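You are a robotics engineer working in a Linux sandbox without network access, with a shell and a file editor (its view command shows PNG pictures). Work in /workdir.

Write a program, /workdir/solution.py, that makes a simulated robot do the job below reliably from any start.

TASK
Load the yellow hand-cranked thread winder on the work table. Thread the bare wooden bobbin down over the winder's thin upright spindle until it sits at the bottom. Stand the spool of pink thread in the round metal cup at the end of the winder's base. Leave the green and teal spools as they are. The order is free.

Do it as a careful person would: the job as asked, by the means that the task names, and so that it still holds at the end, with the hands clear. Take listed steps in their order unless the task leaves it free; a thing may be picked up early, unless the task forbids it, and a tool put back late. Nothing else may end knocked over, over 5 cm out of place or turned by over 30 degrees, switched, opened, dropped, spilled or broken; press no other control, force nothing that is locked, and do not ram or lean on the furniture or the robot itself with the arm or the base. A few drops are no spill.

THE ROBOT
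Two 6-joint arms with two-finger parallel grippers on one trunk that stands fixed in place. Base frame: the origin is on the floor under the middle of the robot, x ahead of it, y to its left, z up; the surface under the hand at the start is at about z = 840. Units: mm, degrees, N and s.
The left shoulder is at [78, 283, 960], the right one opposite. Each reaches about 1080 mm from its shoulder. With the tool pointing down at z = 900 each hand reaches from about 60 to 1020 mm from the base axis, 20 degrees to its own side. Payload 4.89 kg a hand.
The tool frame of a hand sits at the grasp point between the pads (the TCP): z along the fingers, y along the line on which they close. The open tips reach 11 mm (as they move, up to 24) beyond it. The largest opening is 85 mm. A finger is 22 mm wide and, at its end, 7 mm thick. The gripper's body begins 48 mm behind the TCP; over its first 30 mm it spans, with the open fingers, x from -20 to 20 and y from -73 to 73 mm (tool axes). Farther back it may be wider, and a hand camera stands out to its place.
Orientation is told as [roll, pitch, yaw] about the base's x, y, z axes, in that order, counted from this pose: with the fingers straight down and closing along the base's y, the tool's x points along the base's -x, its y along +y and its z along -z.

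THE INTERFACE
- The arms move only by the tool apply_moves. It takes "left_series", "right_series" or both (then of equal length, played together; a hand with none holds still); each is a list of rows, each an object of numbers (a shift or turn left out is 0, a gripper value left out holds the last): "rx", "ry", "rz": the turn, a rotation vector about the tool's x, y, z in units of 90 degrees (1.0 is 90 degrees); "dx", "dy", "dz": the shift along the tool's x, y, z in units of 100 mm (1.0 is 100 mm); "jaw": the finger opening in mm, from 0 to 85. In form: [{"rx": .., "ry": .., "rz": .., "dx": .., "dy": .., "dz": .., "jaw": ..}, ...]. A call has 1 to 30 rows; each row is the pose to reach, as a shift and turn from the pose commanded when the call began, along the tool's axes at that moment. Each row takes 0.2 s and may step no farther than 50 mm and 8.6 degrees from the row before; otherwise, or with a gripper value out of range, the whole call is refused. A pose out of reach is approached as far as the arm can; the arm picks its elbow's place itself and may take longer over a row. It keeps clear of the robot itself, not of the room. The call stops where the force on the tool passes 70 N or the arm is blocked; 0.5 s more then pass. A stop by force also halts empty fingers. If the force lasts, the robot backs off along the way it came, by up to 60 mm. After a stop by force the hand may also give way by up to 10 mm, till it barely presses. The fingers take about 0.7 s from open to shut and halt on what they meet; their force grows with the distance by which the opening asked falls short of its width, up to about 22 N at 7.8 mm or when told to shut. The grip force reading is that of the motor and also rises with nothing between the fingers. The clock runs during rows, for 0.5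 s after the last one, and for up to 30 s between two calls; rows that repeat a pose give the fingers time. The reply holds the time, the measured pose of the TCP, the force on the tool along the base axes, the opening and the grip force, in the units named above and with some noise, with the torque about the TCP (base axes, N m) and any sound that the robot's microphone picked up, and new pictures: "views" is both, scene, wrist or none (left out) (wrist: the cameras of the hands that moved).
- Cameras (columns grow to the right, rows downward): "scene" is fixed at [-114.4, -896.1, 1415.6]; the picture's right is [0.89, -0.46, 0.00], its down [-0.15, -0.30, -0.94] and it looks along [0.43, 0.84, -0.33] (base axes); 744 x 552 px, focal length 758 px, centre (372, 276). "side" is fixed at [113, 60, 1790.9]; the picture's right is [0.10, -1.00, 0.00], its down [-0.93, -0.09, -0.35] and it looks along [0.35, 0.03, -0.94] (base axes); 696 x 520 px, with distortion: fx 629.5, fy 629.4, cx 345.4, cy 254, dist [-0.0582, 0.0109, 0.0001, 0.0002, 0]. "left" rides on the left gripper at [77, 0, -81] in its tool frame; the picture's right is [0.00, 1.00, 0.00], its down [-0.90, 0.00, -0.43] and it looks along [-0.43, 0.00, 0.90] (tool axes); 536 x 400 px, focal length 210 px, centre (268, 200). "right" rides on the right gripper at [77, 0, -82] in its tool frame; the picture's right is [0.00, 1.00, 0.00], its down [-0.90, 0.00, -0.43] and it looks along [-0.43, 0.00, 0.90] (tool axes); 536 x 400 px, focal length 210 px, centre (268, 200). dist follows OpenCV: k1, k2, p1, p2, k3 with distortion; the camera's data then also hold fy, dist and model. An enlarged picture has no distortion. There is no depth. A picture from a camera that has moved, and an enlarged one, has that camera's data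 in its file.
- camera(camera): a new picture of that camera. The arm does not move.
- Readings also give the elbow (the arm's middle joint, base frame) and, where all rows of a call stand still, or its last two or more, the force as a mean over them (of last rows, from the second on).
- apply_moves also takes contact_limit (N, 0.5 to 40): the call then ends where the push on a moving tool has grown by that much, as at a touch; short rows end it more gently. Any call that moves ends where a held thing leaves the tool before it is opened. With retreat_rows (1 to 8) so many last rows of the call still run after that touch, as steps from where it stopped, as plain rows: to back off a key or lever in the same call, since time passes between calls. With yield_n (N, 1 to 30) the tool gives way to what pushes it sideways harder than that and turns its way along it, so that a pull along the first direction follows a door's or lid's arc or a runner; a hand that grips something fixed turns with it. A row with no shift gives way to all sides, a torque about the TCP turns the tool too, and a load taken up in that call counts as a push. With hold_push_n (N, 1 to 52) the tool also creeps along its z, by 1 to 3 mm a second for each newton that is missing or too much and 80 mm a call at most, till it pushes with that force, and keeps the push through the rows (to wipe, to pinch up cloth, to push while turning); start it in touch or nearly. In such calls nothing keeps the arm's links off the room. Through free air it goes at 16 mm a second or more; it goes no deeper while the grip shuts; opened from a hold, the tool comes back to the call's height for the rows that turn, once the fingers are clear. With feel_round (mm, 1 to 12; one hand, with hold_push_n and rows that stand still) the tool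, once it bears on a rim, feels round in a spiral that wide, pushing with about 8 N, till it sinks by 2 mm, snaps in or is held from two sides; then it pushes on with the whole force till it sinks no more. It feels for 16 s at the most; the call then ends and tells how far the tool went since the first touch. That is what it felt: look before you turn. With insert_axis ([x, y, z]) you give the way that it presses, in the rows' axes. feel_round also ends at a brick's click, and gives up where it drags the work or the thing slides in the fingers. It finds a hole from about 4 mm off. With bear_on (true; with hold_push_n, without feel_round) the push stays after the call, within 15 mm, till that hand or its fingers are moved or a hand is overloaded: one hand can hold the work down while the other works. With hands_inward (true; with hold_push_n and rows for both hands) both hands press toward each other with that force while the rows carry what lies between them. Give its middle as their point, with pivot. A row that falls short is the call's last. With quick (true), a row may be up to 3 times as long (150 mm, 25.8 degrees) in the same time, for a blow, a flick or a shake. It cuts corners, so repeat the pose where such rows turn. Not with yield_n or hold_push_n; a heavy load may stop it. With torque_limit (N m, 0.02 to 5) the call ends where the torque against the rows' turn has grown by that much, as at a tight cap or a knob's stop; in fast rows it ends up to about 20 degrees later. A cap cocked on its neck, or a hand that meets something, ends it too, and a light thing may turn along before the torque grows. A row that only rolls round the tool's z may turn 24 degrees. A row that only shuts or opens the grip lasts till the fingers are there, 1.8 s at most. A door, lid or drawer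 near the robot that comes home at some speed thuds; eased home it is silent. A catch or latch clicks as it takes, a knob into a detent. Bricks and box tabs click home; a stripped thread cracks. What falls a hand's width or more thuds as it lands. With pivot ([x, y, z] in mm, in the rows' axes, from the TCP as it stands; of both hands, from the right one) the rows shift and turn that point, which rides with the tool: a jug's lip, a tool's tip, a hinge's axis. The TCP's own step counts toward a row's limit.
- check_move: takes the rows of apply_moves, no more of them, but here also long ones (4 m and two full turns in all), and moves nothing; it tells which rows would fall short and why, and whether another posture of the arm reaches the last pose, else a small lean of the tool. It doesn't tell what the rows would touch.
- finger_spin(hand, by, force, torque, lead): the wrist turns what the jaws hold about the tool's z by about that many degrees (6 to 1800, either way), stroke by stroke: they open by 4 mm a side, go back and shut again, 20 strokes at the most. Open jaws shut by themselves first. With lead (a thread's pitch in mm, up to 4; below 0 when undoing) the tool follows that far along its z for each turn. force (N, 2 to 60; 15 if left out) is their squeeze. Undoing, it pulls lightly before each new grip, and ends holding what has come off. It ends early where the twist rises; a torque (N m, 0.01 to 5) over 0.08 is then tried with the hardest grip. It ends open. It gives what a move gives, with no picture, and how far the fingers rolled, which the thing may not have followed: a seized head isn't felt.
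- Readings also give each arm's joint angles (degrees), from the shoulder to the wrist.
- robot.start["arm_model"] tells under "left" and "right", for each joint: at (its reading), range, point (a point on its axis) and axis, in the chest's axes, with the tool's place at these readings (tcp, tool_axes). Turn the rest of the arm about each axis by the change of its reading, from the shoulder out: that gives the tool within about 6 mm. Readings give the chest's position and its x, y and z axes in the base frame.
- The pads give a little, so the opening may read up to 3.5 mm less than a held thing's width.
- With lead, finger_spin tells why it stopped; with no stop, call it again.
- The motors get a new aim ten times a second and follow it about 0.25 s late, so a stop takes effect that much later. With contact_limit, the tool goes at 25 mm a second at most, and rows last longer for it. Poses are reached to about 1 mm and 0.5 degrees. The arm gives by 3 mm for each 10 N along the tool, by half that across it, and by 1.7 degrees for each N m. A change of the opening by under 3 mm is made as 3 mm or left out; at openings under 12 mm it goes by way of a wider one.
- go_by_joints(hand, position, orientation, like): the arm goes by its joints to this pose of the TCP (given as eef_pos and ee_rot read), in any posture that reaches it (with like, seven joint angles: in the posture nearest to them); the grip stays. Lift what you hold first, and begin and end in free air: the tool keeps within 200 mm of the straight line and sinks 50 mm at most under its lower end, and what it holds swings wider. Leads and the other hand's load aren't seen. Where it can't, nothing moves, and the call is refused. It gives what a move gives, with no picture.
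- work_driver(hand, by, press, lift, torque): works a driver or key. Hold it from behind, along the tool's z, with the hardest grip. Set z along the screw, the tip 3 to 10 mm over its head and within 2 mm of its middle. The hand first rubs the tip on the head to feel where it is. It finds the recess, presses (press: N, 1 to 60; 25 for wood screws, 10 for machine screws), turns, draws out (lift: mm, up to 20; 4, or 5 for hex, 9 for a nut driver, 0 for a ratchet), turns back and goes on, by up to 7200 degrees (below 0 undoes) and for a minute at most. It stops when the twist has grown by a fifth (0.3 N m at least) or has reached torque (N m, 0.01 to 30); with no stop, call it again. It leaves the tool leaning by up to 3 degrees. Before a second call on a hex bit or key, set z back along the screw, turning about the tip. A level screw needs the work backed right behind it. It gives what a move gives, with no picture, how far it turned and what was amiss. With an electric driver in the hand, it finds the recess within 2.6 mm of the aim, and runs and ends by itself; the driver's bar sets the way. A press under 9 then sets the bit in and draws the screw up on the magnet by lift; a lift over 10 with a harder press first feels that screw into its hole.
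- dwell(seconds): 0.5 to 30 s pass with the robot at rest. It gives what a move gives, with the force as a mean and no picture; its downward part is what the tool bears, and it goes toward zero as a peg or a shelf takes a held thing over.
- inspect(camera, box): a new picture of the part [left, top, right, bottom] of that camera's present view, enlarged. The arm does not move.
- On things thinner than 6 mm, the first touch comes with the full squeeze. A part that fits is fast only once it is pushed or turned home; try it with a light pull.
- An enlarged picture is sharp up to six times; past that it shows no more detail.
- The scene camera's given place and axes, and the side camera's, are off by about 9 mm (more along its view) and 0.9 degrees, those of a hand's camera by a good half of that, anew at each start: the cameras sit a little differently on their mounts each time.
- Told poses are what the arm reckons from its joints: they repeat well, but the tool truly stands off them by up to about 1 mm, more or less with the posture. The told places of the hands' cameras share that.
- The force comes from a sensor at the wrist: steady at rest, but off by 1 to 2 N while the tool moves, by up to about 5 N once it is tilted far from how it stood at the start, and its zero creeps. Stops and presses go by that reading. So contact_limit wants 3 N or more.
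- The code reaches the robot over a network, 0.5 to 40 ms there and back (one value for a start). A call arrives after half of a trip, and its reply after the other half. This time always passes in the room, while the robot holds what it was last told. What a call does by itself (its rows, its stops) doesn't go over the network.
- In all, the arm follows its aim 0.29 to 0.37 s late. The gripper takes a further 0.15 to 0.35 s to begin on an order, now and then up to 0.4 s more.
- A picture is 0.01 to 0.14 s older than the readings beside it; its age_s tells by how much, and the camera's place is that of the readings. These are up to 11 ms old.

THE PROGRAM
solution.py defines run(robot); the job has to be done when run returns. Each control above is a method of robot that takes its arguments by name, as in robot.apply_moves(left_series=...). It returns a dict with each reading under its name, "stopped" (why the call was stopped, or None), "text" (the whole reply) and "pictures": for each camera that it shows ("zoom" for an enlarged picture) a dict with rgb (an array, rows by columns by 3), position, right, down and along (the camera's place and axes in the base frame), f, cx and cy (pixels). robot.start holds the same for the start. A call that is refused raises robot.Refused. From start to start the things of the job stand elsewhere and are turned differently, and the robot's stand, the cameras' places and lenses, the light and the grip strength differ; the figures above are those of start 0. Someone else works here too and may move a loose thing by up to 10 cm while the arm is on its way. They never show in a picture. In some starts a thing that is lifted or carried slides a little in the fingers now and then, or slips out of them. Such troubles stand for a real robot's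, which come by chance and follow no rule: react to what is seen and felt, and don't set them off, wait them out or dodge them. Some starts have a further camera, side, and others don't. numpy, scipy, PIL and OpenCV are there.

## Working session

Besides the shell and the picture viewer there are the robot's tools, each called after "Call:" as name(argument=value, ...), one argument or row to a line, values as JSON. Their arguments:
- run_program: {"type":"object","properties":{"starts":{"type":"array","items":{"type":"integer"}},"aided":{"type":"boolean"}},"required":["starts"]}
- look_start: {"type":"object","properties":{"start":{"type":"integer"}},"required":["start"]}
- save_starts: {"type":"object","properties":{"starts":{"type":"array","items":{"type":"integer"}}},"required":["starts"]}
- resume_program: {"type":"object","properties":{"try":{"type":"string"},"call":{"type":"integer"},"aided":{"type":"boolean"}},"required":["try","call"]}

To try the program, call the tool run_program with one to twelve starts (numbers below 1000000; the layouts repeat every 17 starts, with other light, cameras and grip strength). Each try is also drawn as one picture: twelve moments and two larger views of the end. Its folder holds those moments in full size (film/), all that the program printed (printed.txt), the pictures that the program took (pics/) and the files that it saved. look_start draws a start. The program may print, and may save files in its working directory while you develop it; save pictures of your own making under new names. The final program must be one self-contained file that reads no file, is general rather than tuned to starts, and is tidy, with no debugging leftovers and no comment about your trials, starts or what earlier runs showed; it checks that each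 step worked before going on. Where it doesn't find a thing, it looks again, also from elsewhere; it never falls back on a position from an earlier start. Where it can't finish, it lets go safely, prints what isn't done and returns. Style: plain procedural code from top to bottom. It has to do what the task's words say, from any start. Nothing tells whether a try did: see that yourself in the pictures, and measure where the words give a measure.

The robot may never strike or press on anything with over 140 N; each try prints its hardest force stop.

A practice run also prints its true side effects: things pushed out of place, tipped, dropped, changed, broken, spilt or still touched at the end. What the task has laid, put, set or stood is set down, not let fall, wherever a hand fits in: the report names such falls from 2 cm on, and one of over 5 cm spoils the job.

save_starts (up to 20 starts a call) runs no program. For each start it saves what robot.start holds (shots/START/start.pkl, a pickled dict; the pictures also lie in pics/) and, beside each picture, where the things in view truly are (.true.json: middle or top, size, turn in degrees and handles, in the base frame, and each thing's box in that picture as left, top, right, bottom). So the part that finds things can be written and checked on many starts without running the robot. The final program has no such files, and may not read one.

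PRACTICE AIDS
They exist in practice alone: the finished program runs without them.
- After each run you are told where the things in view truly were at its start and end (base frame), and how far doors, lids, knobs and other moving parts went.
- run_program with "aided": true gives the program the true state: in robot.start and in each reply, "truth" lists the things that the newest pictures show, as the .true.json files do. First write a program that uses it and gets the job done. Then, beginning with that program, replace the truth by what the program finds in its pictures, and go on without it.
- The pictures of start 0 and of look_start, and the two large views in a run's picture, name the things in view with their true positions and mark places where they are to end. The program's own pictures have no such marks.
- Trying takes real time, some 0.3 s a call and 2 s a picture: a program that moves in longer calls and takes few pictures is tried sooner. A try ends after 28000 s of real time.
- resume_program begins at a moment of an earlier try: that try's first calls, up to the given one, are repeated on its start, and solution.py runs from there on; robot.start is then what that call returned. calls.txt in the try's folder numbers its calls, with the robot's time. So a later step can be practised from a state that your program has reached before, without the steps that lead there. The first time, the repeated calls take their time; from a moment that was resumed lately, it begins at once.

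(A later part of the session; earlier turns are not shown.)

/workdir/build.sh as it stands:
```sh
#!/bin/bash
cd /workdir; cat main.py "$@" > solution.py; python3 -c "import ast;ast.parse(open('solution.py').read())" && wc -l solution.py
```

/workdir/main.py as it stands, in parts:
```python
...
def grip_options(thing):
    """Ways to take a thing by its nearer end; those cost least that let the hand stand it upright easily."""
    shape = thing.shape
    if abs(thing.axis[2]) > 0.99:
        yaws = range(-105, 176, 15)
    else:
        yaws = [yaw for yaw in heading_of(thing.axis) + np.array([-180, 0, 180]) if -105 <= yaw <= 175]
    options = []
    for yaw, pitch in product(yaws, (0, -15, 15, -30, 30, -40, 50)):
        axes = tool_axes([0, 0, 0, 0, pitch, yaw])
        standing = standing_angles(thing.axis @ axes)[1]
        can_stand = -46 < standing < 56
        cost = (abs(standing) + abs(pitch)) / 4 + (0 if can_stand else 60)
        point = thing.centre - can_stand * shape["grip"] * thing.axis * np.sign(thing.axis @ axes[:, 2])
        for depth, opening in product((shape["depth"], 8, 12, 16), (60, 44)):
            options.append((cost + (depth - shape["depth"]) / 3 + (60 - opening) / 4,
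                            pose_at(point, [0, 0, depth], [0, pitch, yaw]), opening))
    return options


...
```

Call:
run_program(
  starts=[0],
  aided=true,
)

```text
start 0: the program ran to its end; ended at 146 s after 96 calls; force stops 0; side effects: none; picture: runs/006_start0/film.png
truly, at the start (base frame, mm): wooden bobbin middle [428.0, 95.0, 860.0], turned 174.0 degrees; winder spindle top [523.0, 113.0, 916.0], turned -45.0 degrees; thread spool middle [416.0, -111.0, 865.0], turned -105.0 degrees; winder spool cup top [472.0, 165.0, 855.0], turned -45.0 degrees; winder spindle middle [523.0, 113.0, 914.0], turned to -0.0 degrees (shut 0.0, open 360.0); winder crank middle [617.0, 41.0, 950.0], turned to -0.0 degrees (shut 0.0, open 360.0); thread spool middle [623.0, -190.0, 865.0], turned 135.0 degrees; spare button middle [735.0, 212.0, 842.0], turned 155.0 degrees; thread spool middle [662.0, -229.0, 865.0], turned 135.0 degrees
truly, at the end (base frame, mm): wooden bobbin middle [524.0, 113.0, 936.0], turned 148.0 degrees; winder spindle top [523.0, 113.0, 916.0], turned -45.0 degrees; thread spool middle [471.0, 165.0, 881.0], turned -106.0 degrees; winder spool cup top [472.0, 165.0, 855.0], turned -45.0 degrees; winder spindle middle [523.0, 113.0, 914.0], turned to 2.2 degrees (shut 0.0, open 360.0); winder crank middle [617.0, 41.0, 950.0], turned to 0.7 degrees (shut 0.0, open 360.0); spare button middle [735.0, 212.0, 842.0], turned 155.0 degrees; button jar lid middle [834.0, 113.0, 919.0], turned -55.0 degrees; spare button middle [792.0, 198.0, 842.0], turned 135.0 degrees; button jar middle [834.0, 113.0, 881.0], turned -55.0 degrees; thread spool middle [623.0, -190.0, 865.0], turned 135.0 degrees
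truly, parts that move: winder spindle turns from 0 (shut) to 360 (open) degrees: -0 at the start, -0 to 2.2 on the way, 2.2 at the end; winder crank turns from 0 (shut) to 360 (open) degrees: -0 at the start, -0 to 0.7 on the way, 0.7 at the end; presser foot slides from 0 (shut) to 25 (open) mm: 0 at the start, 0 to 0 on the way, 0 at the end; needle bar slides from 0 (shut) to 22 (open) mm: 0 at the start, 0 to 0 on the way, 0 at the end; work table thread top drawer slides from 0 (shut) to 350 (open) mm: 0 at the start, 0 to 0 on the way, 0 at the end
The winder is loaded.
```

```bash
cd /workdir && cut -c1-330 runs/006_start0/log.txt
```

```text
  #1 t 2.1 [451.4, -144.4, 1227.6] [0.1, -0.1, -0.1] F [0.1, 0.3, -0.2] w 85.3 0.0  
  #2 t 4.2 [449.8, 59.8, 1169.8] [0.1, -0.1, -0.1] F [0.5, -0.5, 0.3] w 85.3 0.0  
  #3 pic 1 [('wooden', [428.0, 95.0, 860.0], 0, 174.0), ('thread', [416.0, -111.0, 865.0], 0, -105.0)]
  #4 pic 2 [('wooden', [428.0, 95.0, 860.0], 0, 174.0), ('thread', [416.0, -111.0, 865.0], 0, -105.0)]
ray_fit <part [523.15 114.05 922.45] ax [0. 0. 1.] m 0.89 > (0.1s)
ray_fit <part [470.91 165.33 875.71] ax [0. 0. 1.] m 0.95 > (0.0s)
  #5 t 6.2 [496.5, 139.7, 1152.0] [0.1, 0.0, 0.0] F [-0.1, -0.5, 0.4] w 85.3 0.0  
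  #6 pic 3 [('wooden', [428.0, 95.0, 860.0], 0, 174.0), ('thread', [416.0, -111.0, 865.0], 0, -105.0)]
ray_fit <part [522.43 113.92 923.8 ] ax [0. 0. 1.] m 0.96 > (0.0s)
ray_fit <part [470.64 165.39 876.69] ax [0. 0. 1.] m 0.81 > (0.0s)
  #7 t 9.8 [496.1, 174.7, 1064.0] [-0.1, 0.1, 90.0] F [0.2, -0.3, 0.1] w 85.3 0.1  
  #8 pic 4 [('wooden', [428.0, 95.0, 860.0], 0, 174.0), ('thread', [416.0, -111.0, 865.0], 0, -105.0)]
ray_fit <part [522.59 114.8  923.81] ax [0. 0. 1.] m 1.15 > (0.0s)
ray_fit <part [471.38 166.37 876.29] ax [0. 0. 1.] m 0.84 > (0.0s)
  #9 t 12.8 [493.2, 93.4, 1081.5] [0.3, -19.6, 45.1] F [0.8, 0.8, -0.2] w 85.3 0.0  
  #10 pic 5 [('wooden', [428.0, 95.0, 860.0], 0, 174.0), ('thread', [416.0, -111.0, 865.0], 0, -105.0)]
ray_fit <part [521.43 113.4  922.58] ax [0. 0. 1.] m 0.97 > (0.0s)
ray_fit <part [469.45 164.65 875.69] ax [0. 0. 1.] m 0.93 > (0.0s)
  #11 t 16.4 [531.9, 82.2, 1077.6] [20.0, -0.2, 0.2] F [0.8, 0.9, 0.0] w 85.3 0.1  
  #12 pic 6 [('wooden', [428.0, 95.0, 860.0], 0, 174.0), ('thread', [416.0, -111.0, 865.0], 0, -105.0)]
ray_fit <part [522.71 114.22 918.14] ax [0. 0. 1.] m 0.87 > (0.0s)
ray_fit <part [471.17 166.03 871.06] ax [0. 0. 1.] m 0.93 > (0.0s)
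  #13 t 20.6 [496.6, 105.2, 1047.7] [0.1, -0.2, -90.1] F [0.7, -0.4, 0.1] w 85.3 0.0  
  #14 pic 7 [('wooden', [428.0, 95.0, 860.0], 0, 174.0), ('thread', [416.0, -111.0, 865.0], 0, -105.0)]
ray_fit <part [522.35 114.82 917.57] ax [0. 0. 1.] m 0.94 > (0.0s)
ray_fit <part [477.37 170.26 876.64] ax [0. 0. 1.] m 0.46 > (0.0s)
  #15 t 23.6 [479.9, 159.1, 1086.8] [0.3, -20.0, -45.3] F [0.1, -1.8, -0.8] w 85.3 0.1  
  #16 pic 8 [('wooden', [428.0, 95.0, 860.0], 0, 174.0), ('thread', [416.0, -111.0, 865.0], 0, -105.0)]
ray_fit <part [523.61 113.83 914.54] ax [0. 0. 1.] m 0.93 > (0.0s)
ray_fit <part [471.19 164.62 866.8 ] ax [0. 0. 1.] m 0.77 > (0.0s)
  #17 t 25.2 [539.8, 155.1, 1041.5] [-0.1, 0.2, -45.1] F [-0.3, 0.5, 0.1] w 85.3 0.0  
  #18 pic 9 [('wooden', [428.0, 95.0, 860.0], 0, 174.0), ('thread', [416.0, -111.0, 865.0], 0, -105.0)]
ray_fit <part [522.51 114.43 916.1 ] ax [0. 0. 1.] m 0.97 > (0.0s)
ray_fit <part [471.14 166.55 868.77] ax [0. 0. 1.] m 0.82 > (0.0s)
measure_winder origin [522.71 114.65 840.62] u [-0.7   0.71  0.  ] mount [-1.68 -4.31  6.36 -0.26  0.42  0.1 ] (1.1s)
  #19 t 26.4 [539.8, 155.0, 1041.6] [-0.1, 0.1, -45.2] F [-0.3, 0.4, -0.3] w 85.3 0.0  
  #20 t 29.1 [542.6, 144.2, 1080.7] [0.1, 0.0, 0.4] F [0.3, 0.2, -1.0] w 85.3 0.1  
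  #21 pic 10 [('wooden', [428.0, 95.0, 860.0], 0, 174.0), ('thread', [416.0, -111.0, 865.0], 0, -105.0)]
  #22 t 31.2 [392.5, 145.2, 1080.5] [0.1, 0.1, -0.1] F [0.6, 0.1, -0.2] w 85.3 0.1  
  #23 pic 11 [('wooden', [428.0, 95.0, 860.0], 0, 174.0), ('thread', [416.0, -111.0, 865.0], 0, -105.0)]
  #24 t 33.7 [392.3, -65.0, 1081.5] [-0.2, -0.1, 0.0] F [-0.1, 0.3, -0.2] w 85.3 0.1  
  #25 pic 12 [('wooden', [428.0, 95.0, 860.0], 0, 174.0), ('thread', [416.0, -111.0, 865.0], 0, -105.0)]
  #26 t 35.9 [543.2, -75.9, 1079.9] [-0.2, -0.1, 0.0] F [-0.4, -0.6, -0.4] w 85.3 0.1  
  #27 pic 13 [('wooden', [428.0, 95.0, 860.0], 0, 174.0), ('thread', [416.0, -111.0, 865.0], 0, -105.0)]
scan [<pink spool [ 623.21 -188.35  865.62] ax [0. 0. 1.] m 0.61 other>, <pink spool [ 623.21 -188.35  865.62] ax [0. 0. 1.] m 0.61 other>, <pink spool [ 415.71 -108.85  865.62] ax [0. 0. 1.] m 0.58 pink>, <pink spool [ 415.71 -108.85  865.62] ax [0. 0. 1.] m 0.58 pink>, <pink spool [ 416.21 -109.85  865.62] ax [0. 0. 1.] m 0.52
scan [<wooden bobbin [427.71  97.15 860.62] ax [0. 0. 1.] m 0.71 none>, <wooden bobbin [ 627.21 -192.35  860.62] ax [0. 0. 1.] m 0.37 other>, <wooden bobbin [ 627.21 -191.85  860.62] ax [0. 0. 1.] m 0.37 other>, <wooden bobbin [ 414.71 -108.85  860.62] ax [0. 0. 1.] m 0.28 pink>, <wooden bobbin [ 414.71 -108.85  860.62] ax [0. 0
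  #28 t 40.1 [399.2, 69.5, 1042.1] [0.1, 0.1, 45.1] F [0.5, 0.1, -0.4] w 85.3 0.1  
  #29 pic 14 [('wooden', [428.0, 95.0, 860.0], 0, 174.0), ('thread', [416.0, -111.0, 865.0], 0, -105.0)]
  #30 t 44.0 [399.8, 125.3, 1040.6] [0.0, 0.1, -45.1] F [0.0, 0.1, -0.1] w 85.3 0.1  
  #31 pic 15 [('wooden', [428.0, 95.0, 860.0], 0, 174.0), ('thread', [416.0, -111.0, 865.0], 0, -105.0)]
    fit in examine <wooden bobbin [427.46  97.15 860.49] ax [0. 0. 1.] m 0.76 >
examine <wooden bobbin [427.71  97.15 860.62] ax [0. 0. 1.] m 0.71 none> -> <wooden bobbin [427.46  97.15 860.49] ax [0. 0. 1.] m 0.76 > (0.2s)
find obst [[-286.0, 142.0, 50.0], [-83.0, 233.0, 50.0], [-340.0, 142.0, 50.0]] spots 202 wood [ 0.19 -0.29] (1.8s)
easiest [427.46  97.15 886.99   0.     0.   -15.  ] open 60 gap 18.1 (0.2s)
  #33 t 46.0 [399.8, 125.2, 1040.7] [0.0, 0.1, -45.1] F [0.0, 0.1, -0.2] w 59.8 0.1  
  #34 t 48.7 [428.0, 97.5, 946.7] [0.1, 0.1, -15.2] F [-0.5, -0.2, -0.1] w 59.8 0.0  
  #35 t 49.8 [426.7, 97.0, 946.6] [0.2, 0.1, -14.7] F [-0.2, -0.2, 0.2] w 59.8 0.1  
  #36 pic 16 [('wooden', [428.0, 95.0, 860.0], 0, 174.0), ('thread', [416.0, -111.0, 865.0], 0, -105.0)]
    fit in pick <wooden bobbin [427.08  97.03 860.49] ax [0. 0. 1.] m 0.81 >
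  #37 t 53.1 [427.8, 96.7, 887.5] [0.0, -0.2, -15.1] F [-0.1, 0.2, 0.1] w 59.8 0.1  
  #38 pic 17 [('wooden', [428.0, 95.0, 860.0], 0, 174.0), ('thread', [416.0, -111.0, 865.0], 0, -105.0)]
    fit in pick <wooden bobbin [426.83  96.9  860.49] ax [0. 0. 1.] m 0.80 >
  #39 t 54.8 [427.8, 96.8, 887.6] [0.0, -0.2, -15.1] F [-0.2, 0.1, 0.3] w 31.6 21.9  
  #40 t 56.3 [427.9, 96.8, 903.4] [0.0, -0.2, -15.1] F [-0.2, -0.5, -1.6] w 31.6 21.9  
  #41 pic 18 [('wooden', [428.0, 96.0, 876.0], 0, 175.0), ('thread', [416.0, -111.0, 865.0], 0, -105.0)]
    fit in check_held <wooden bobbin [427.44  97.44 876.14] ax [-0. -0.  1.] m 0.76 >
check_held <wooden bobbin [ 0.7   0.5  27.26] ax [-0. -0. -1.] m 0.00 > abs [427.44  97.44 876.14] (0.3s)
pick ok (0.6s)
  #42 t 59.1 [462.3, 53.9, 904.3] [-0.1, -0.3, -45.0] F [-0.3, 0.0, -0.2] w 31.6 22.1  
  #43 pic 19 [('wooden', [462.0, 53.0, 877.0], 0, 145.0), ('thread', [416.0, -111.0, 865.0], 0, -105.0)]
    fit in check_held <wooden bobbin [461.51  54.27 877.29] ax [-0.  0.  1.] m 0.72 >
check_held <wooden bobbin [ 0.95 -0.25 27.01] ax [-0. -0. -1.] m 0.00 > abs [461.51  54.27 877.29] (0.3s)
  #44 t 63.1 [523.4, 114.0, 997.7] [-0.1, -0.4, -45.5] F [0.2, -0.3, -0.2] w 31.6 22.2  
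  #45 pic 20 [('wooden', [524.0, 113.0, 970.0], 0, 144.0), ('thread', [416.0, -111.0, 865.0], 0, -105.0)]
    fit in check_held <wooden bobbin [522.74 114.78 970.44] ax [-0.  0.  1.] m 0.72 >
check_held <wooden bobbin [ 1.2   0.13 27.26] ax [-0.  0. -1.] m 0.00 > abs [522.74 114.78 970.44] (0.3s)
  #46 t 65.0 [523.4, 114.0, 997.7] [-0.2, 0.0, -45.1] F [0.1, -0.4, -0.7] w 31.6 21.5  
  #47 t 67.4 [523.3, 113.7, 963.1] [0.4, -0.4, -45.1] F [0.4, 0.3, 0.1] w 31.3 21.3 stopped in row 5 (right hand): the force on the tool changed by as muc 
lower -0.8 (0.0s)
  #48 t 68.9 [523.4, 113.8, 963.2] [0.4, -0.4, -45.1] F [0.5, 0.2, 0.1] w 48.3 0.1  
  #49 t 70.6 [523.1, 113.8, 1041.2] [0.4, -0.4, -45.1] F [-0.4, -0.1, -0.6] w 48.3 0.0  
put_in_seat ok (0.6s)
  #50 t 71.7 [523.1, 113.8, 1041.0] [0.4, -0.4, -45.1] F [-0.3, 0.1, -0.6] w 48.3 0.0  
  #51 t 75.5 [495.1, 86.9, 1066.9] [0.2, -0.1, 45.0] F [0.4, -0.4, -1.1] w 48.3 0.0  
  #52 pic 21 [('wooden', [524.0, 113.0, 936.0], 0, 148.0), ('thread', [416.0, -111.0, 865.0], 0, -105.0)]
  #53 t 79.5 [494.2, 142.2, 1066.4] [-0.1, 0.1, -44.8] F [-0.2, 0.0, -0.5] w 48.3 0.0  
  #54 pic 22 [('wooden', [524.0, 113.0, 936.0], 0, 148.0), ('thread', [416.0, -111.0, 865.0], 0, -105.0)]
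    fit in is_seated <wooden bobbin [522.83 114.53 936.37] ax [0. 0. 1.] m 0.78 >
is_seated True (0.2s)
  #55 t 80.7 [494.2, 142.1, 1066.5] [-0.1, 0.1, -44.8] F [-0.2, 0.2, -0.5] w 48.3 0.0  
  #56 t 83.4 [542.7, 145.1, 1080.2] [-0.1, 0.0, -0.2] F [-0.1, 0.2, 0.2] w 48.3 0.1  
  #57 pic 23 [('wooden', [524.0, 113.0, 936.0], 0, 148.0), ('thread', [416.0, -111.0, 865.0], 0, -105.0)]
  #58 t 85.5 [392.5, 144.7, 1080.4] [0.0, 0.0, -0.2] F [1.0, 0.9, -0.1] w 48.3 0.1  
  #59 pic 24 [('wooden', [524.0, 113.0, 936.0], 0, 148.0), ('thread', [416.0, -111.0, 865.0], 0, -105.0)]
  #60 t 88.2 [393.1, -65.3, 1080.5] [-0.1, 0.0, 0.3] F [0.4, 0.5, -0.2] w 48.3 0.1  
  #61 pic 25 [('wooden', [524.0, 113.0, 936.0], 0, 148.0), ('thread', [416.0, -111.0, 865.0], 0, -105.0)]
  #62 t 90.4 [543.1, -76.3, 1081.1] [0.2, -0.1, -0.2] F [0.5, -0.4, -0.4] w 48.3 0.0  
  #63 pic 26 [('wooden', [524.0, 113.0, 936.0], 0, 148.0), ('thread', [416.0, -111.0, 865.0], 0, -105.0)]
scan [<pink spool [ 622.71 -188.35  865.62] ax [0. 0. 1.] m 0.64 other>, <pink spool [ 622.71 -188.35  865.62] ax [0. 0. 1.] m 0.64 other>, <pink spool [ 416.21 -108.85  865.62] ax [0. 0. 1.] m 0.58 pink>, <pink spool [ 416.21 -108.85  865.62] ax [0. 0. 1.] m 0.58 pink>, <pink spool [ 416.21 -109.85  865.62] ax [0. 0. 1.] m 0.53
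scan [<wooden bobbin [ 627.71 -192.35  860.62] ax [0. 0. 1.] m 0.37 other>, <wooden bobbin [ 627.71 -191.85  860.62] ax [0. 0. 1.] m 0.37 other>, <wooden bobbin [ 669.21 -232.85  860.62] ax [0. 0. 1.] m 0.35 other>, <wooden bobbin [ 414.71 -110.85  860.62] ax [0. 0. 1.] m 0.29 pink>, <wooden bobbin [ 415.21 -110.85  860.62] ax [
  #64 t 94.8 [388.2, -136.7, 1041.1] [-0.3, -0.1, 45.1] F [0.1, 0.6, -0.1] w 48.3 0.0  
  #65 pic 27 [('wooden', [524.0, 113.0, 936.0], 0, 148.0), ('thread', [416.0, -111.0, 865.0], 0, -105.0)]
  #66 t 98.7 [387.7, -80.4, 1040.3] [-0.2, 0.4, -45.1] F [0.2, 0.1, 0.1] w 48.3 0.0  
  #67 pic 28 [('wooden', [524.0, 113.0, 936.0], 0, 148.0), ('thread', [416.0, -111.0, 865.0], 0, -105.0)]
    fit in examine <pink spool [ 416.21 -109.72  865.87] ax [0. 0. 1.] m 0.63 >
examine <pink spool [ 416.21 -108.85  865.62] ax [0. 0. 1.] m 0.58 pink> -> <pink spool [ 416.21 -109.72  865.87] ax [0. 0. 1.] m 0.63 > (0.2s)
find obst [[-286.0, 142.0, 50.0], [-340.0, 142.0, 50.0], [0.0, 0.0, 116.0]] spots 213 wood [ 0.19 -0.29] (2.0s)
easiest [ 416.21 -109.72  883.87    0.      0.    -45.  ] open 60 gap 20.1 (0.2s)
  #69 t 100.6 [387.7, -80.4, 1040.4] [-0.2, 0.4, -45.1] F [0.4, 0.1, -0.1] w 60.5 0.1  
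  #70 t 102.7 [416.6, -110.1, 944.0] [0.0, -0.1, -45.1] F [0.5, 0.6, 0.0] w 60.5 0.1  
  #71 t 103.8 [416.7, -110.1, 944.1] [0.0, -0.1, -45.1] F [0.4, 0.7, 0.2] w 60.5 0.1  
  #72 pic 29 [('wooden', [524.0, 113.0, 936.0], 0, 148.0), ('thread', [416.0, -111.0, 865.0], 0, -105.0)]
    fit in pick <pink spool [ 416.08 -109.6   865.87] ax [0. 0. 1.] m 0.66 >
  #73 t 107.2 [415.2, -109.5, 884.3] [-0.1, -0.1, -44.6] F [0.0, 0.1, 0.2] w 60.5 0.0  
  #74 pic 30 [('wooden', [524.0, 113.0, 936.0], 0, 148.0), ('thread', [416.0, -111.0, 865.0], 0, -105.0)]
    fit in pick <pink spool [ 415.71 -109.47  865.87] ax [0. 0. 1.] m 0.53 >
  #75 t 108.9 [415.2, -109.5, 884.4] [0.0, -0.1, -44.6] F [-0.1, 0.2, 0.4] w 31.6 22.2  
  #76 t 110.4 [415.0, -109.5, 899.6] [-0.1, -0.1, -44.6] F [-0.3, 0.2, -0.3] w 31.6 21.8  
  #77 pic 31 [('wooden', [524.0, 113.0, 936.0], 0, 148.0), ('thread', [416.0, -112.0, 880.0], 0, -105.0)]
    fit in check_held <pink spool [ 415.94 -110.65  880.04] ax [-0. -0.  1.] m 0.65 >
check_held <pink spool [-1.44 -0.12 19.56] ax [-0. -0. -1.] m 0.00 > abs [ 415.94 -110.65  880.04] (0.2s)
pick ok (0.6s)
  #78 t 115.6 [411.2, 107.7, 901.0] [-0.2, -0.2, -45.1] F [0.5, -0.1, -0.5] w 31.6 21.4  
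  #79 pic 32 [('wooden', [524.0, 113.0, 936.0], 0, 148.0), ('thread', [412.0, 106.0, 882.0], 0, -106.0)]
    fit in check_held <pink spool [412.3  106.67 881.45] ax [0. 0. 1.] m 0.66 >
check_held <pink spool [-1.44  0.13 19.56] ax [-0. -0. -1.] m 0.00 > abs [412.3  106.67 881.45] (0.2s)
  #80 t 118.7 [469.9, 167.1, 932.0] [0.2, 0.0, -45.6] F [0.5, -0.5, -0.7] w 31.6 22.2  
  #81 pic 33 [('wooden', [524.0, 113.0, 936.0], 0, 148.0), ('thread', [471.0, 165.0, 912.0], 0, -106.0)]
    fit in check_held <pink spool [470.87 166.56 912.19] ax [-0. -0.  1.] m 0.62 >
check_held <pink spool [-1.06  0.25 19.81] ax [-0. -0. -1.] m 0.00 > abs [470.87 166.56 912.19] (0.2s)
  #82 t 120.6 [470.7, 166.8, 930.6] [-0.3, -0.2, -45.1] F [-0.6, 0.2, -0.3] w 31.6 21.7  
  #83 t 122.8 [470.3, 167.2, 900.6] [-0.2, -0.2, -45.1] F [0.2, 0.5, 1.0] w 31.6 21.7 stopped in row 5 (right hand): the force on the tool changed by as muc 
lower -0.8 (0.0s)
  #84 t 124.3 [470.3, 167.2, 900.6] [-0.2, -0.2, -45.1] F [0.2, 0.5, 0.4] w 48.3 0.1  
  #85 t 126.4 [470.1, 167.0, 1040.1] [-0.2, -0.2, -45.1] F [0.3, 0.3, -0.6] w 48.3 0.1  
put_in_seat ok (0.5s)
  #86 t 127.5 [470.1, 167.0, 1041.1] [-0.2, -0.2, -45.1] F [0.3, 0.4, -0.4] w 48.3 0.1  
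  #87 t 131.4 [443.2, 138.5, 1040.4] [-0.1, 0.3, 45.0] F [0.4, -0.1, -0.3] w 48.3 0.0  
  #88 pic 34 [('wooden', [524.0, 113.0, 936.0], 0, 148.0), ('thread', [471.0, 165.0, 881.0], 0, -106.0)]
  #89 t 135.3 [443.0, 194.8, 1040.8] [0.2, 0.0, -44.9] F [0.2, -0.5, -0.1] w 48.3 0.1  
  #90 pic 35 [('wooden', [524.0, 113.0, 936.0], 0, 148.0), ('thread', [471.0, 165.0, 881.0], 0, -106.0)]
    fit in is_seated <pink spool [470.66 166.84 881.74] ax [0. 0. 1.] m 0.66 >
is_seated True (0.1s)
  #91 t 136.5 [443.0, 194.7, 1040.9] [0.2, 0.0, -44.9] F [0.5, -0.5, -0.1] w 48.3 0.0  
  #92 t 140.4 [494.4, 86.5, 1066.4] [0.2, -0.2, 44.7] F [-0.5, 0.7, 0.0] w 48.3 0.0  
  #93 pic 36 [('wooden', [524.0, 113.0, 936.0], 0, 148.0), ('thread', [471.0, 165.0, 881.0], 0, -106.0)]
  #94 t 144.3 [494.0, 143.4, 1066.5] [-0.4, -0.1, -44.5] F [0.0, -0.3, 0.3] w 48.3 0.1  
  #95 pic 37 [('wooden', [524.0, 113.0, 936.0], 0, 148.0), ('thread', [471.0, 165.0, 881.0], 0, -106.0)]
    fit in is_seated <wooden bobbin [522.96 114.78 936.62] ax [0. 0. 1.] m 0.77 >
is_seated True (0.2s)
  #96 t 145.6 [494.0, 143.3, 1066.6] [-0.4, -0.1, -44.5] F [0.2, -0.1, 0.2] w 48.3 0.0  
```

View /workdir/runs/006_start0/film.png

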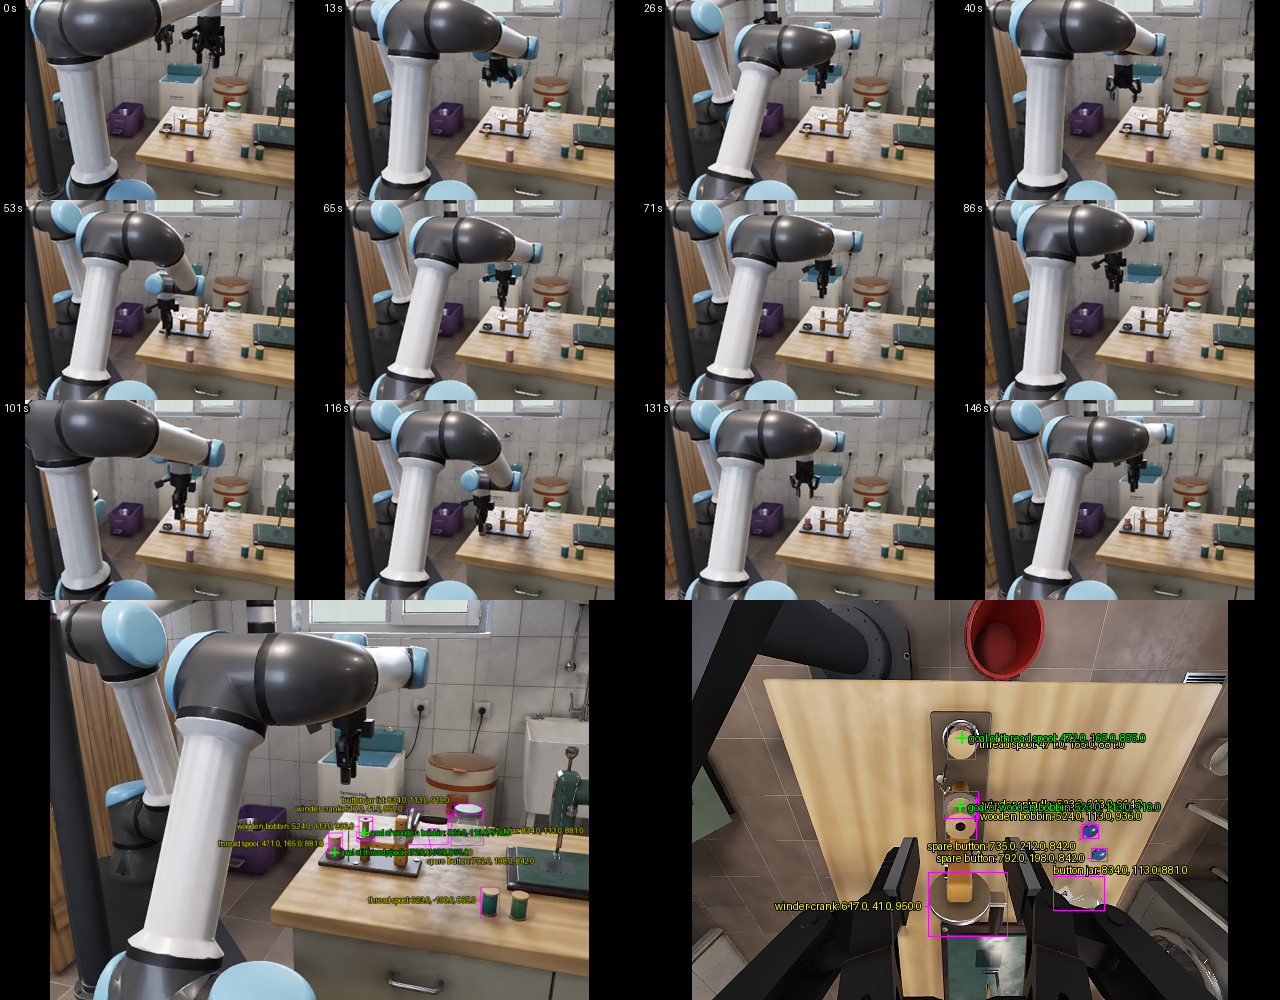

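```bash
cd /workdir && python3 - <<'E'
s=open('main.py').read()
s=s.replace('''product((shape["depth"], 8, 12, 16), (60, 44))''','''product({shape["depth"], 3, 9, 15}, (60, 44))''')
s=s.replace('''(depth - shape["depth"]) / 3''','''0.8 * (depth - shape["depth"])''')
open('main.py','w').write(s)
E
./build.sh hooks.py
cat > brief.sh <<'E'
#!/bin/bash
# key lines of the logs
for d in "$@"; do echo "== $d"; grep -E "SETBACK|measure_winder|^examine|^easiest|^lower|is_seated|lean|left the tool|sound|heard|set_down|reach|check " $d/log.txt | grep -v "^is_seated True" | sed -e 's/ax \[-\?0\. *-\?0\. *-\?1\.\]//g' -e 's/wooden //g; s/pink spool/spool/g; s/  */ /g' | cut -c1-${W:-170}; done
E
chmod +x brief.sh
```

```text
875 solution.py
```

Call:
run_program(
  starts=[1,2,3,5,6,7,8,9],
  aided=true,
)

```text
start 1: the program ran to its end; ended at 299 s after 193 calls; force stops 0; side effects: none; picture: runs/007_start1/film.png
truly, at the start (base frame, mm): wooden bobbin middle [267.0, 13.0, 860.0], turned -43.0 degrees; winder spindle top [488.0, 78.0, 916.0], turned -45.0 degrees; thread spool middle [414.0, -123.0, 865.0], turned -7.0 degrees; winder spool cup top [436.0, 129.0, 855.0], turned -45.0 degrees; winder crank middle [582.0, 6.0, 950.0], turned to -0.0 degrees (shut 0.0, open 360.0); thread spool middle [530.0, -283.0, 865.0], turned 135.0 degrees; thread spool middle [569.0, -322.0, 865.0], turned 135.0 degrees; presser foot middle [847.0, -163.0, 1060.0], slid to 0.0 (shut 0.0, open 25.0); winder spindle middle [488.0, 78.0, 914.0], turned to -0.0 degrees (shut 0.0, open 360.0); needle bar middle [832.0, -178.0, 955.0], slid to 0.0 (shut 0.0, open 22.0); spare button middle [700.0, 177.0, 842.0], turned 155.0 degrees; button jar lid middle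 [799.0, 78.0, 919.0], turned -55.0 degrees; spare button middle [757.0, 163.0, 842.0], turned 135.0 degrees
truly, at the end (base frame, mm): wooden bobbin middle [488.0, 77.0, 936.0], turned 67.0 degrees; winder spindle top [488.0, 78.0, 916.0], turned -45.0 degrees; thread spool middle [436.0, 130.0, 881.0], turned -9.0 degrees; winder spool cup top [436.0, 129.0, 855.0], turned -45.0 degrees; winder spindle middle [488.0, 78.0, 914.0], turned to -0.9 degrees (shut 0.0, open 360.0); winder crank middle [582.0, 6.0, 950.0], turned to -0.3 degrees (shut 0.0, open 360.0); spare button middle [700.0, 177.0, 842.0], turned 155.0 degrees; button jar lid middle [799.0, 78.0, 919.0], turned -55.0 degrees; spare button middle [757.0, 163.0, 842.0], turned 135.0 degrees; button jar middle [799.0, 78.0, 881.0], turned -55.0 degrees; thread spool middle [530.0, -283.0, 865.0], turned 135.0 degrees
truly, parts that move: winder crank turns from 0 (shut) to 360 (open) degrees: -0 at the start, -0.3 to -0 on the way, -0.3 at the end; presser foot slides from 0 (shut) to 25 (open) mm: 0 at the start, 0 to 0 on the way, 0 at the end; winder spindle turns from 0 (shut) to 360 (open) degrees: -0 at the start, -0.9 to -0 on the way, -0.9 at the end; needle bar slides from 0 (shut) to 22 (open) mm: 0 at the start, 0 to 0 on the way, 0 at the end; work table thread top drawer slides from 0 (shut) to 350 (open) mm: 0 at the start, 0 to 0 on the way, 0 at the end
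The wooden bobbin: stopped in row 7 (right hand): the held thing left the tool; the commanded pose is now the measured one
The wooden bobbin: it has to be stood up and taken anew
The wooden bobbin: it has to be stood up and taken anew
Setting down: stopped in row 5 (right hand): the held thing left the tool; the commanded pose is now the measured one
The winder is loaded.

start 2: the program ran to its end; ended at 221 s after 149 calls; force stops 0; side effects: none; picture: runs/007_start2/film.png
truly, at the start (base frame, mm): wooden bobbin middle [226.0, 17.0, 860.0], turned -78.0 degrees; winder spindle top [453.0, 113.0, 916.0], turned -45.0 degrees; thread spool middle [426.0, -114.0, 865.0], turned 84.0 degrees; winder spool cup top [401.0, 165.0, 855.0], turned -45.0 degrees; winder crank middle [547.0, 41.0, 950.0], turned to -0.0 degrees (shut 0.0, open 360.0); thread spool middle [486.0, -175.0, 865.0], turned 135.0 degrees; winder spindle middle [453.0, 113.0, 914.0], turned to -0.0 degrees (shut 0.0, open 360.0); thread spool middle [525.0, -214.0, 865.0], turned 135.0 degrees; presser foot middle [811.0, -128.0, 1060.0], slid to 0.0 (shut 0.0, open 25.0); spare button middle [665.0, 212.0, 842.0], turned 155.0 degrees; needle bar middle [796.0, -143.0, 955.0], slid to 0.0 (shut 0.0, open 22.0); button jar lid middle [764.0, 113.0, 919.0], turned -55.0 degrees; spare button middle [721.0, 198.0, 842.0], turned 135.0 degrees; button jar middle [764.0, 113.0, 881.0], turned -55.0 degrees
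truly, at the end (base frame, mm): wooden bobbin middle [453.0, 114.0, 936.0], turned -33.0 degrees; winder spindle top [453.0, 113.0, 916.0], turned -45.0 degrees; thread spool middle [401.0, 165.0, 881.0], turned 96.0 degrees; winder spool cup top [401.0, 165.0, 855.0], turned -45.0 degrees; winder spindle middle [453.0, 113.0, 914.0], turned to 0.9 degrees (shut 0.0, open 360.0); winder crank middle [547.0, 41.0, 950.0], turned to 0.3 degrees (shut 0.0, open 360.0); spare button middle [665.0, 212.0, 842.0], turned 155.0 degrees; button jar lid middle [764.0, 113.0, 919.0], turned -55.0 degrees; spare button middle [721.0, 198.0, 842.0], turned 135.0 degrees; thread spool middle [486.0, -175.0, 865.0], turned 135.0 degrees; button jar middle [764.0, 113.0, 881.0], turned -55.0 degrees; thread spool middle [525.0, -214.0, 865.0], turned 135.0 degrees
truly, parts that move: winder crank turns from 0 (shut) to 360 (open) degrees: -0 at the start, -0 to 0.3 on the way, 0.3 at the end; winder spindle turns from 0 (shut) to 360 (open) degrees: -0 at the start, -0 to 0.9 on the way, 0.9 at the end; presser foot slides from 0 (shut) to 25 (open) mm: 0 at the start, 0 to 0 on the way, 0 at the end; needle bar slides from 0 (shut) to 22 (open) mm: 0 at the start, 0 to 0 on the way, 0 at the end; work table thread top drawer slides from 0 (shut) to 350 (open) mm: 0 at the start, 0 to 0 on the way, 0 at the end
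The wooden bobbin: it is no longer where it was seen
The wooden bobbin: stopped in row 4 (right hand): the held thing left the tool; the commanded pose is now the measured one
The winder is loaded.

start 3: the program ran to its end; ended at 142 s after 96 calls; force stops 0; side effects: none; picture: runs/007_start3/film.png
truly, at the start (base frame, mm): wooden bobbin middle [363.0, 83.0, 860.0], turned -143.0 degrees; winder spindle top [453.0, 113.0, 916.0], turned -45.0 degrees; thread spool middle [503.0, -91.0, 865.0], turned 112.0 degrees; winder spool cup top [401.0, 165.0, 855.0], turned -45.0 degrees; winder crank middle [547.0, 41.0, 950.0], turned to -0.0 degrees (shut 0.0, open 360.0); presser foot middle [811.0, -128.0, 1060.0], slid to 0.0 (shut 0.0, open 25.0); thread spool middle [512.0, -231.0, 865.0], turned 135.0 degrees; thread spool middle [551.0, -269.0, 865.0], turned 135.0 degrees; needle bar middle [796.0, -143.0, 955.0], slid to 0.0 (shut 0.0, open 22.0); winder spindle middle [453.0, 113.0, 914.0], turned to -0.0 degrees (shut 0.0, open 360.0); button jar lid middle [764.0, 113.0, 919.0], turned -55.0 degrees; spare button middle [665.0, 212.0, 842.0], turned 155.0 degrees; button jar middle [764.0, 113.0, 881.0], turned -55.0 degrees
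truly, at the end (base frame, mm): wooden bobbin middle [452.0, 113.0, 936.0], turned -172.0 degrees; winder spindle top [453.0, 113.0, 916.0], turned -45.0 degrees; thread spool middle [400.0, 165.0, 881.0], turned 52.0 degrees; winder spool cup top [401.0, 165.0, 855.0], turned -45.0 degrees; winder spindle middle [453.0, 113.0, 914.0], turned to -0.0 degrees (shut 0.0, open 360.0); winder crank middle [547.0, 41.0, 950.0], turned to -0.0 degrees (shut 0.0, open 360.0); spare button middle [665.0, 212.0, 842.0], turned 155.0 degrees; button jar lid middle [764.0, 113.0, 919.0], turned -55.0 degrees; spare button middle [721.0, 198.0, 842.0], turned 135.0 degrees; button jar middle [764.0, 113.0, 881.0], turned -55.0 degrees; thread spool middle [512.0, -231.0, 865.0], turned 135.0 degrees
truly, parts that move: winder crank turns from 0 (shut) to 360 (open) degrees: -0 at the start, -0 to -0 on the way, -0 at the end; presser foot slides from 0 (shut) to 25 (open) mm: 0 at the start, 0 to 0 on the way, 0 at the end; needle bar slides from 0 (shut) to 22 (open) mm: 0 at the start, 0 to 0 on the way, 0 at the end; winder spindle turns from 0 (shut) to 360 (open) degrees: -0 at the start, -0 to -0 on the way, -0 at the end
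The winder is loaded.

start 5: the program ran to its end; ended at 173 s after 118 calls; force stops 0; side effects: none; picture: runs/007_start5/film.png
truly, at the start (base frame, mm): wooden bobbin middle [363.0, -21.0, 860.0], turned 45.0 degrees; winder spindle top [488.0, 78.0, 916.0], turned -45.0 degrees; thread spool middle [460.0, -127.0, 865.0], turned 4.0 degrees; winder spool cup top [436.0, 129.0, 855.0], turned -45.0 degrees; winder crank middle [582.0, 6.0, 950.0], turned to -0.0 degrees (shut 0.0, open 360.0); thread spool middle [527.0, -286.0, 865.0], turned 135.0 degrees; thread spool middle [566.0, -325.0, 865.0], turned 135.0 degrees; winder spindle middle [488.0, 78.0, 914.0], turned to -0.0 degrees (shut 0.0, open 360.0); presser foot middle [847.0, -163.0, 1060.0], slid to 0.0 (shut 0.0, open 25.0); needle bar middle [832.0, -178.0, 955.0], slid to 0.0 (shut 0.0, open 22.0); spare button middle [700.0, 177.0, 842.0], turned 155.0 degrees; button jar lid middle [799.0, 78.0, 919.0], turned -55.0 degrees; spare button middle [757.0, 163.0, 842.0], turned 135.0 degrees
truly, at the end (base frame, mm): wooden bobbin middle [487.0, 78.0, 936.0], turned 48.0 degrees; winder spindle top [488.0, 78.0, 916.0], turned -45.0 degrees; thread spool middle [437.0, 130.0, 881.0], turned -1.0 degrees; winder spool cup top [436.0, 129.0, 855.0], turned -45.0 degrees; winder spindle middle [488.0, 78.0, 914.0], turned to 0.0 degrees (shut 0.0, open 360.0); winder crank middle [582.0, 6.0, 950.0], turned to 0.0 degrees (shut 0.0, open 360.0); spare button middle [700.0, 177.0, 842.0], turned 155.0 degrees; button jar lid middle [799.0, 78.0, 919.0], turned -55.0 degrees; spare button middle [757.0, 163.0, 842.0], turned 135.0 degrees; button jar middle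 [799.0, 78.0, 881.0], turned -55.0 degrees; thread spool middle [527.0, -286.0, 865.0], turned 135.0 degrees
truly, parts that move: winder crank turns from 0 (shut) to 360 (open) degrees: -0 at the start, -0 to -0 on the way, 0 at the end; winder spindle turns from 0 (shut) to 360 (open) degrees: -0 at the start, -0 to -0 on the way, 0 at the end; presser foot slides from 0 (shut) to 25 (open) mm: 0 at the start, 0 to 0 on the way, 0 at the end; needle bar slides from 0 (shut) to 22 (open) mm: 0 at the start, 0 to 0 on the way, 0 at the end; work table thread top drawer slides from 0 (shut) to 350 (open) mm: 0 at the start, 0 to 0 on the way, 0 at the end
The wooden bobbin: it is no longer where it was seen
The winder is loaded.

start 6: the program ran to its end; ended at 201 s after 135 calls; force stops 0; side effects: none; picture: runs/007_start6/film.png
truly, at the start (base frame, mm): wooden bobbin middle [442.0, 114.0, 860.0], turned 92.0 degrees; winder spindle top [523.0, 113.0, 916.0], turned -45.0 degrees; thread spool middle [496.0, -110.0, 865.0], turned -8.0 degrees; winder spool cup top [472.0, 165.0, 855.0], turned -45.0 degrees; winder crank middle [617.0, 41.0, 950.0], turned to -0.0 degrees (shut 0.0, open 360.0); winder spindle middle [523.0, 113.0, 914.0], turned to -0.0 degrees (shut 0.0, open 360.0); thread spool middle [559.0, -255.0, 865.0], turned 135.0 degrees; thread spool middle [598.0, -293.0, 865.0], turned 135.0 degrees; spare button middle [735.0, 212.0, 842.0], turned 155.0 degrees; presser foot middle [882.0, -128.0, 1060.0], slid to 0.0 (shut 0.0, open 25.0); button jar lid middle [834.0, 113.0, 919.0], turned -55.0 degrees; spare button middle [792.0, 198.0, 842.0], turned 135.0 degrees; needle bar middle [867.0, -143.0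, 955.0], slid to 0.0 (shut 0.0, open 22.0)
truly, at the end (base frame, mm): wooden bobbin middle [525.0, 113.0, 936.0], turned 1.0 degrees; winder spindle top [523.0, 113.0, 916.0], turned -45.0 degrees; thread spool middle [470.0, 167.0, 881.0], turned 0.0 degrees; winder spool cup top [472.0, 165.0, 855.0], turned -45.0 degrees; winder spindle middle [523.0, 113.0, 914.0], turned to 0.2 degrees (shut 0.0, open 360.0); winder crank middle [617.0, 41.0, 950.0], turned to 0.1 degrees (shut 0.0, open 360.0); spare button middle [735.0, 212.0, 842.0], turned 155.0 degrees; button jar lid middle [834.0, 113.0, 919.0], turned -55.0 degrees; spare button middle [792.0, 198.0, 842.0], turned 135.0 degrees; button jar middle [834.0, 113.0, 881.0], turned -55.0 degrees; thread spool middle [559.0, -255.0, 865.0], turned 135.0 degrees
truly, parts that move: winder crank turns from 0 (shut) to 360 (open) degrees: -0 at the start, -0 to 0.1 on the way, 0.1 at the end; winder spindle turns from 0 (shut) to 360 (open) degrees: -0 at the start, -0 to 0.2 on the way, 0.2 at the end; presser foot slides from 0 (shut) to 25 (open) mm: 0 at the start, 0 to 0 on the way, 0 at the end; needle bar slides from 0 (shut) to 22 (open) mm: 0 at the start, 0 to 0 on the way, 0 at the end
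The pink spool: it is no longer where it was seen
The winder is loaded.

start 7: the program ran to its end; ended at 153 s after 96 calls; force stops 0; side effects: none; picture: runs/007_start7/film.png
truly, at the start (base frame, mm): wooden bobbin middle [345.0, 150.0, 860.0], turned 8.0 degrees; winder spindle top [488.0, 148.0, 916.0], turned -45.0 degrees; thread spool middle [496.0, -45.0, 865.0], turned 124.0 degrees; winder spool cup top [436.0, 200.0, 855.0], turned -45.0 degrees; winder crank middle [582.0, 77.0, 950.0], turned to -0.0 degrees (shut 0.0, open 360.0); winder spindle middle [488.0, 148.0, 914.0], turned to -0.0 degrees (shut 0.0, open 360.0); thread spool middle [609.0, -134.0, 865.0], turned 135.0 degrees; thread spool middle [648.0, -173.0, 865.0], turned 135.0 degrees; presser foot middle [847.0, -92.0, 1060.0], slid to 0.0 (shut 0.0, open 25.0); needle bar middle [832.0, -107.0, 955.0], slid to 0.0 (shut 0.0, open 22.0); spare button middle [700.0, 247.0, 842.0], turned 155.0 degrees
truly, at the end (base frame, mm): wooden bobbin middle [488.0, 149.0, 936.0], turned 9.0 degrees; winder spindle top [488.0, 148.0, 916.0], turned -45.0 degrees; thread spool middle [436.0, 201.0, 881.0], turned 124.0 degrees; winder spool cup top [436.0, 200.0, 855.0], turned -45.0 degrees; winder spindle middle [488.0, 148.0, 914.0], turned to 0.1 degrees (shut 0.0, open 360.0); winder crank middle [582.0, 77.0, 950.0], turned to 0.0 degrees (shut 0.0, open 360.0); spare button middle [700.0, 247.0, 842.0], turned 155.0 degrees; button jar lid middle [799.0, 148.0, 919.0], turned -55.0 degrees; spare button middle [757.0, 233.0, 842.0], turned 135.0 degrees; button jar middle [799.0, 148.0, 881.0], turned -55.0 degrees; thread spool middle [609.0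, -134.0, 865.0], turned 135.0 degrees; thread spool middle [648.0, -173.0, 865.0], turned 135.0 degrees
truly, parts that move: winder crank turns from 0 (shut) to 360 (open) degrees: -0 at the start, -0 to -0 on the way, 0 at the end; winder spindle turns from 0 (shut) to 360 (open) degrees: -0 at the start, -0 to 0.1 on the way, 0.1 at the end; presser foot slides from 0 (shut) to 25 (open) mm: 0 at the start, 0 to 0 on the way, 0 at the end; needle bar slides from 0 (shut) to 22 (open) mm: 0 at the start, 0 to 0 on the way, 0 at the end; work table thread top drawer slides from 0 (shut) to 350 (open) mm: 0 at the start, 0 to 0 on the way, 0 at the end
The winder is loaded.

start 8: the program ran to its end; ended at 1757 s after 788 calls; force stops 0; side effects: none; picture: runs/007_start8/film.png
truly, at the start (base frame, mm): wooden bobbin middle [334.0, -5.0, 860.0], turned 148.0 degrees; winder spindle top [523.0, 113.0, 916.0], turned -45.0 degrees; thread spool middle [424.0, -107.0, 865.0], turned 76.0 degrees; winder spool cup top [472.0, 165.0, 855.0], turned -45.0 degrees; winder spindle middle [523.0, 113.0, 914.0], turned to -0.0 degrees (shut 0.0, open 360.0); winder crank middle [617.0, 41.0, 950.0], turned to -0.0 degrees (shut 0.0, open 360.0); thread spool middle [578.0, -197.0, 865.0], turned 135.0 degrees; thread spool middle [617.0, -235.0, 865.0], turned 135.0 degrees
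truly, at the end (base frame, mm): wooden bobbin middle [524.0, 113.0, 936.0], turned 67.0 degrees; winder spindle top [523.0, 113.0, 916.0], turned -45.0 degrees; thread spool middle [472.0, 166.0, 881.0], turned 75.0 degrees; winder spool cup top [472.0, 165.0, 855.0], turned -45.0 degrees; winder spindle middle [523.0, 113.0, 914.0], turned to 0.5 degrees (shut 0.0, open 360.0); winder crank middle [617.0, 41.0, 950.0], turned to 0.2 degrees (shut 0.0, open 360.0); spare button middle [735.0, 212.0, 842.0], turned 155.0 degrees; spare button middle [792.0, 198.0, 842.0], turned 135.0 degrees; button jar lid middle [834.0, 113.0, 919.0], turned -55.0 degrees; button jar middle [834.0, 113.0, 881.0], turned -55.0 degrees; thread spool middle [578.0, -197.0, 865.0], turned 135.0 degrees
truly, parts that move: winder spindle turns from 0 (shut) to 360 (open) degrees: -0 at the start, -0 to 0.5 on the way, 0.5 at the end; winder crank turns from 0 (shut) to 360 (open) degrees: -0 at the start, -0 to 0.2 on the way, 0.2 at the end; presser foot slides from 0 (shut) to 25 (open) mm: 0 at the start, 0 to 0 on the way, 0 at the end; needle bar slides from 0 (shut) to 22 (open) mm: 0 at the start, 0 to 0 on the way, 0 at the end; work table thread top drawer slides from 0 (shut) to 350 (open) mm: 0 at the start, 0 to 0 on the way, 0 at the end; sewing machine stitch length dial turns from 0 (shut) to 120 (open) degrees: 0 at the start, 0 to 0 on the way, 0 at the end
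The wooden bobbin: it is no longer where it was seen
The wooden bobbin: stopped in row 7 (right hand): the held thing left the tool; the commanded pose is now the measured one
The wooden bobbin: it is no longer where it was seen
The wooden bobbin: it is no longer where it was seen
The wooden bobbin: it does not keep still
The wooden bobbin: it is no longer where it was seen
The wooden bobbin: it is no longer where it was seen
The wooden bobbin: it is no longer where it was seen
The wooden bobbin: it is no longer where it was seen
The wooden bobbin: it is no longer where it was seen
The wooden bobbin: it has to be stood up and taken anew
Not done: the bobbin does not sit on the spindle.

start 9: the program ran to its end; ended at 174 s after 118 calls; force stops 0; side effects: none; picture: runs/007_start9/film.png
truly, at the start (base frame, mm): wooden bobbin middle [378.0, -64.0, 860.0], turned 3.0 degrees; winder spindle top [523.0, 42.0, 916.0], turned -45.0 degrees; thread spool middle [466.0, -103.0, 865.0], turned -92.0 degrees; winder spool cup top [472.0, 94.0, 855.0], turned -45.0 degrees; winder spindle middle [523.0, 42.0, 914.0], turned to -0.0 degrees (shut 0.0, open 360.0); thread spool middle [618.0, -266.0, 865.0], turned 135.0 degrees; winder crank middle [617.0, -29.0, 950.0], turned to -0.0 degrees (shut 0.0, open 360.0); thread spool middle [657.0, -305.0, 865.0], turned 135.0 degrees; presser foot middle [882.0, -198.0, 1060.0], slid to 0.0 (shut 0.0, open 25.0); spare button middle [735.0, 141.0, 842.0], turned 155.0 degrees; needle bar middle [867.0, -214.0, 955.0], slid to 0.0 (shut 0.0, open 22.0)
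truly, at the end (base frame, mm): wooden bobbin middle [522.0, 43.0, 936.0], turned 1.0 degrees; winder spindle top [523.0, 42.0, 916.0], turned -45.0 degrees; thread spool middle [471.0, 96.0, 881.0], turned -136.0 degrees; winder spool cup top [472.0, 94.0, 855.0], turned -45.0 degrees; winder spindle middle [523.0, 42.0, 914.0], turned to -0.0 degrees (shut 0.0, open 360.0); winder crank middle [617.0, -29.0, 950.0], turned to -0.0 degrees (shut 0.0, open 360.0); spare button middle [735.0, 141.0, 842.0], turned 155.0 degrees; button jar lid middle [834.0, 42.0, 919.0], turned -55.0 degrees; spare button middle [792.0, 127.0, 842.0], turned 135.0 degrees; button jar middle [834.0, 42.0, 881.0], turned -55.0 degrees; thread spool middle [618.0, -266.0, 865.0], turned 135.0 degrees
truly, parts that move: winder spindle turns from 0 (shut) to 360 (open) degrees: -0 at the start, -0 to -0 on the way, -0 at the end; winder crank turns from 0 (shut) to 360 (open) degrees: -0 at the start, -0 to -0 on the way, -0 at the end; presser foot slides from 0 (shut) to 25 (open) mm: 0 at the start, 0 to 0 on the way, 0 at the end; needle bar slides from 0 (shut) to 22 (open) mm: 0 at the start, 0 to 0 on the way, 0 at the end; work table thread top drawer slides from 0 (shut) to 350 (open) mm: 0 at the start, 0 to 0 on the way, 0 at the end
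The pink spool: it is no longer where it was seen
The winder is loaded.
```

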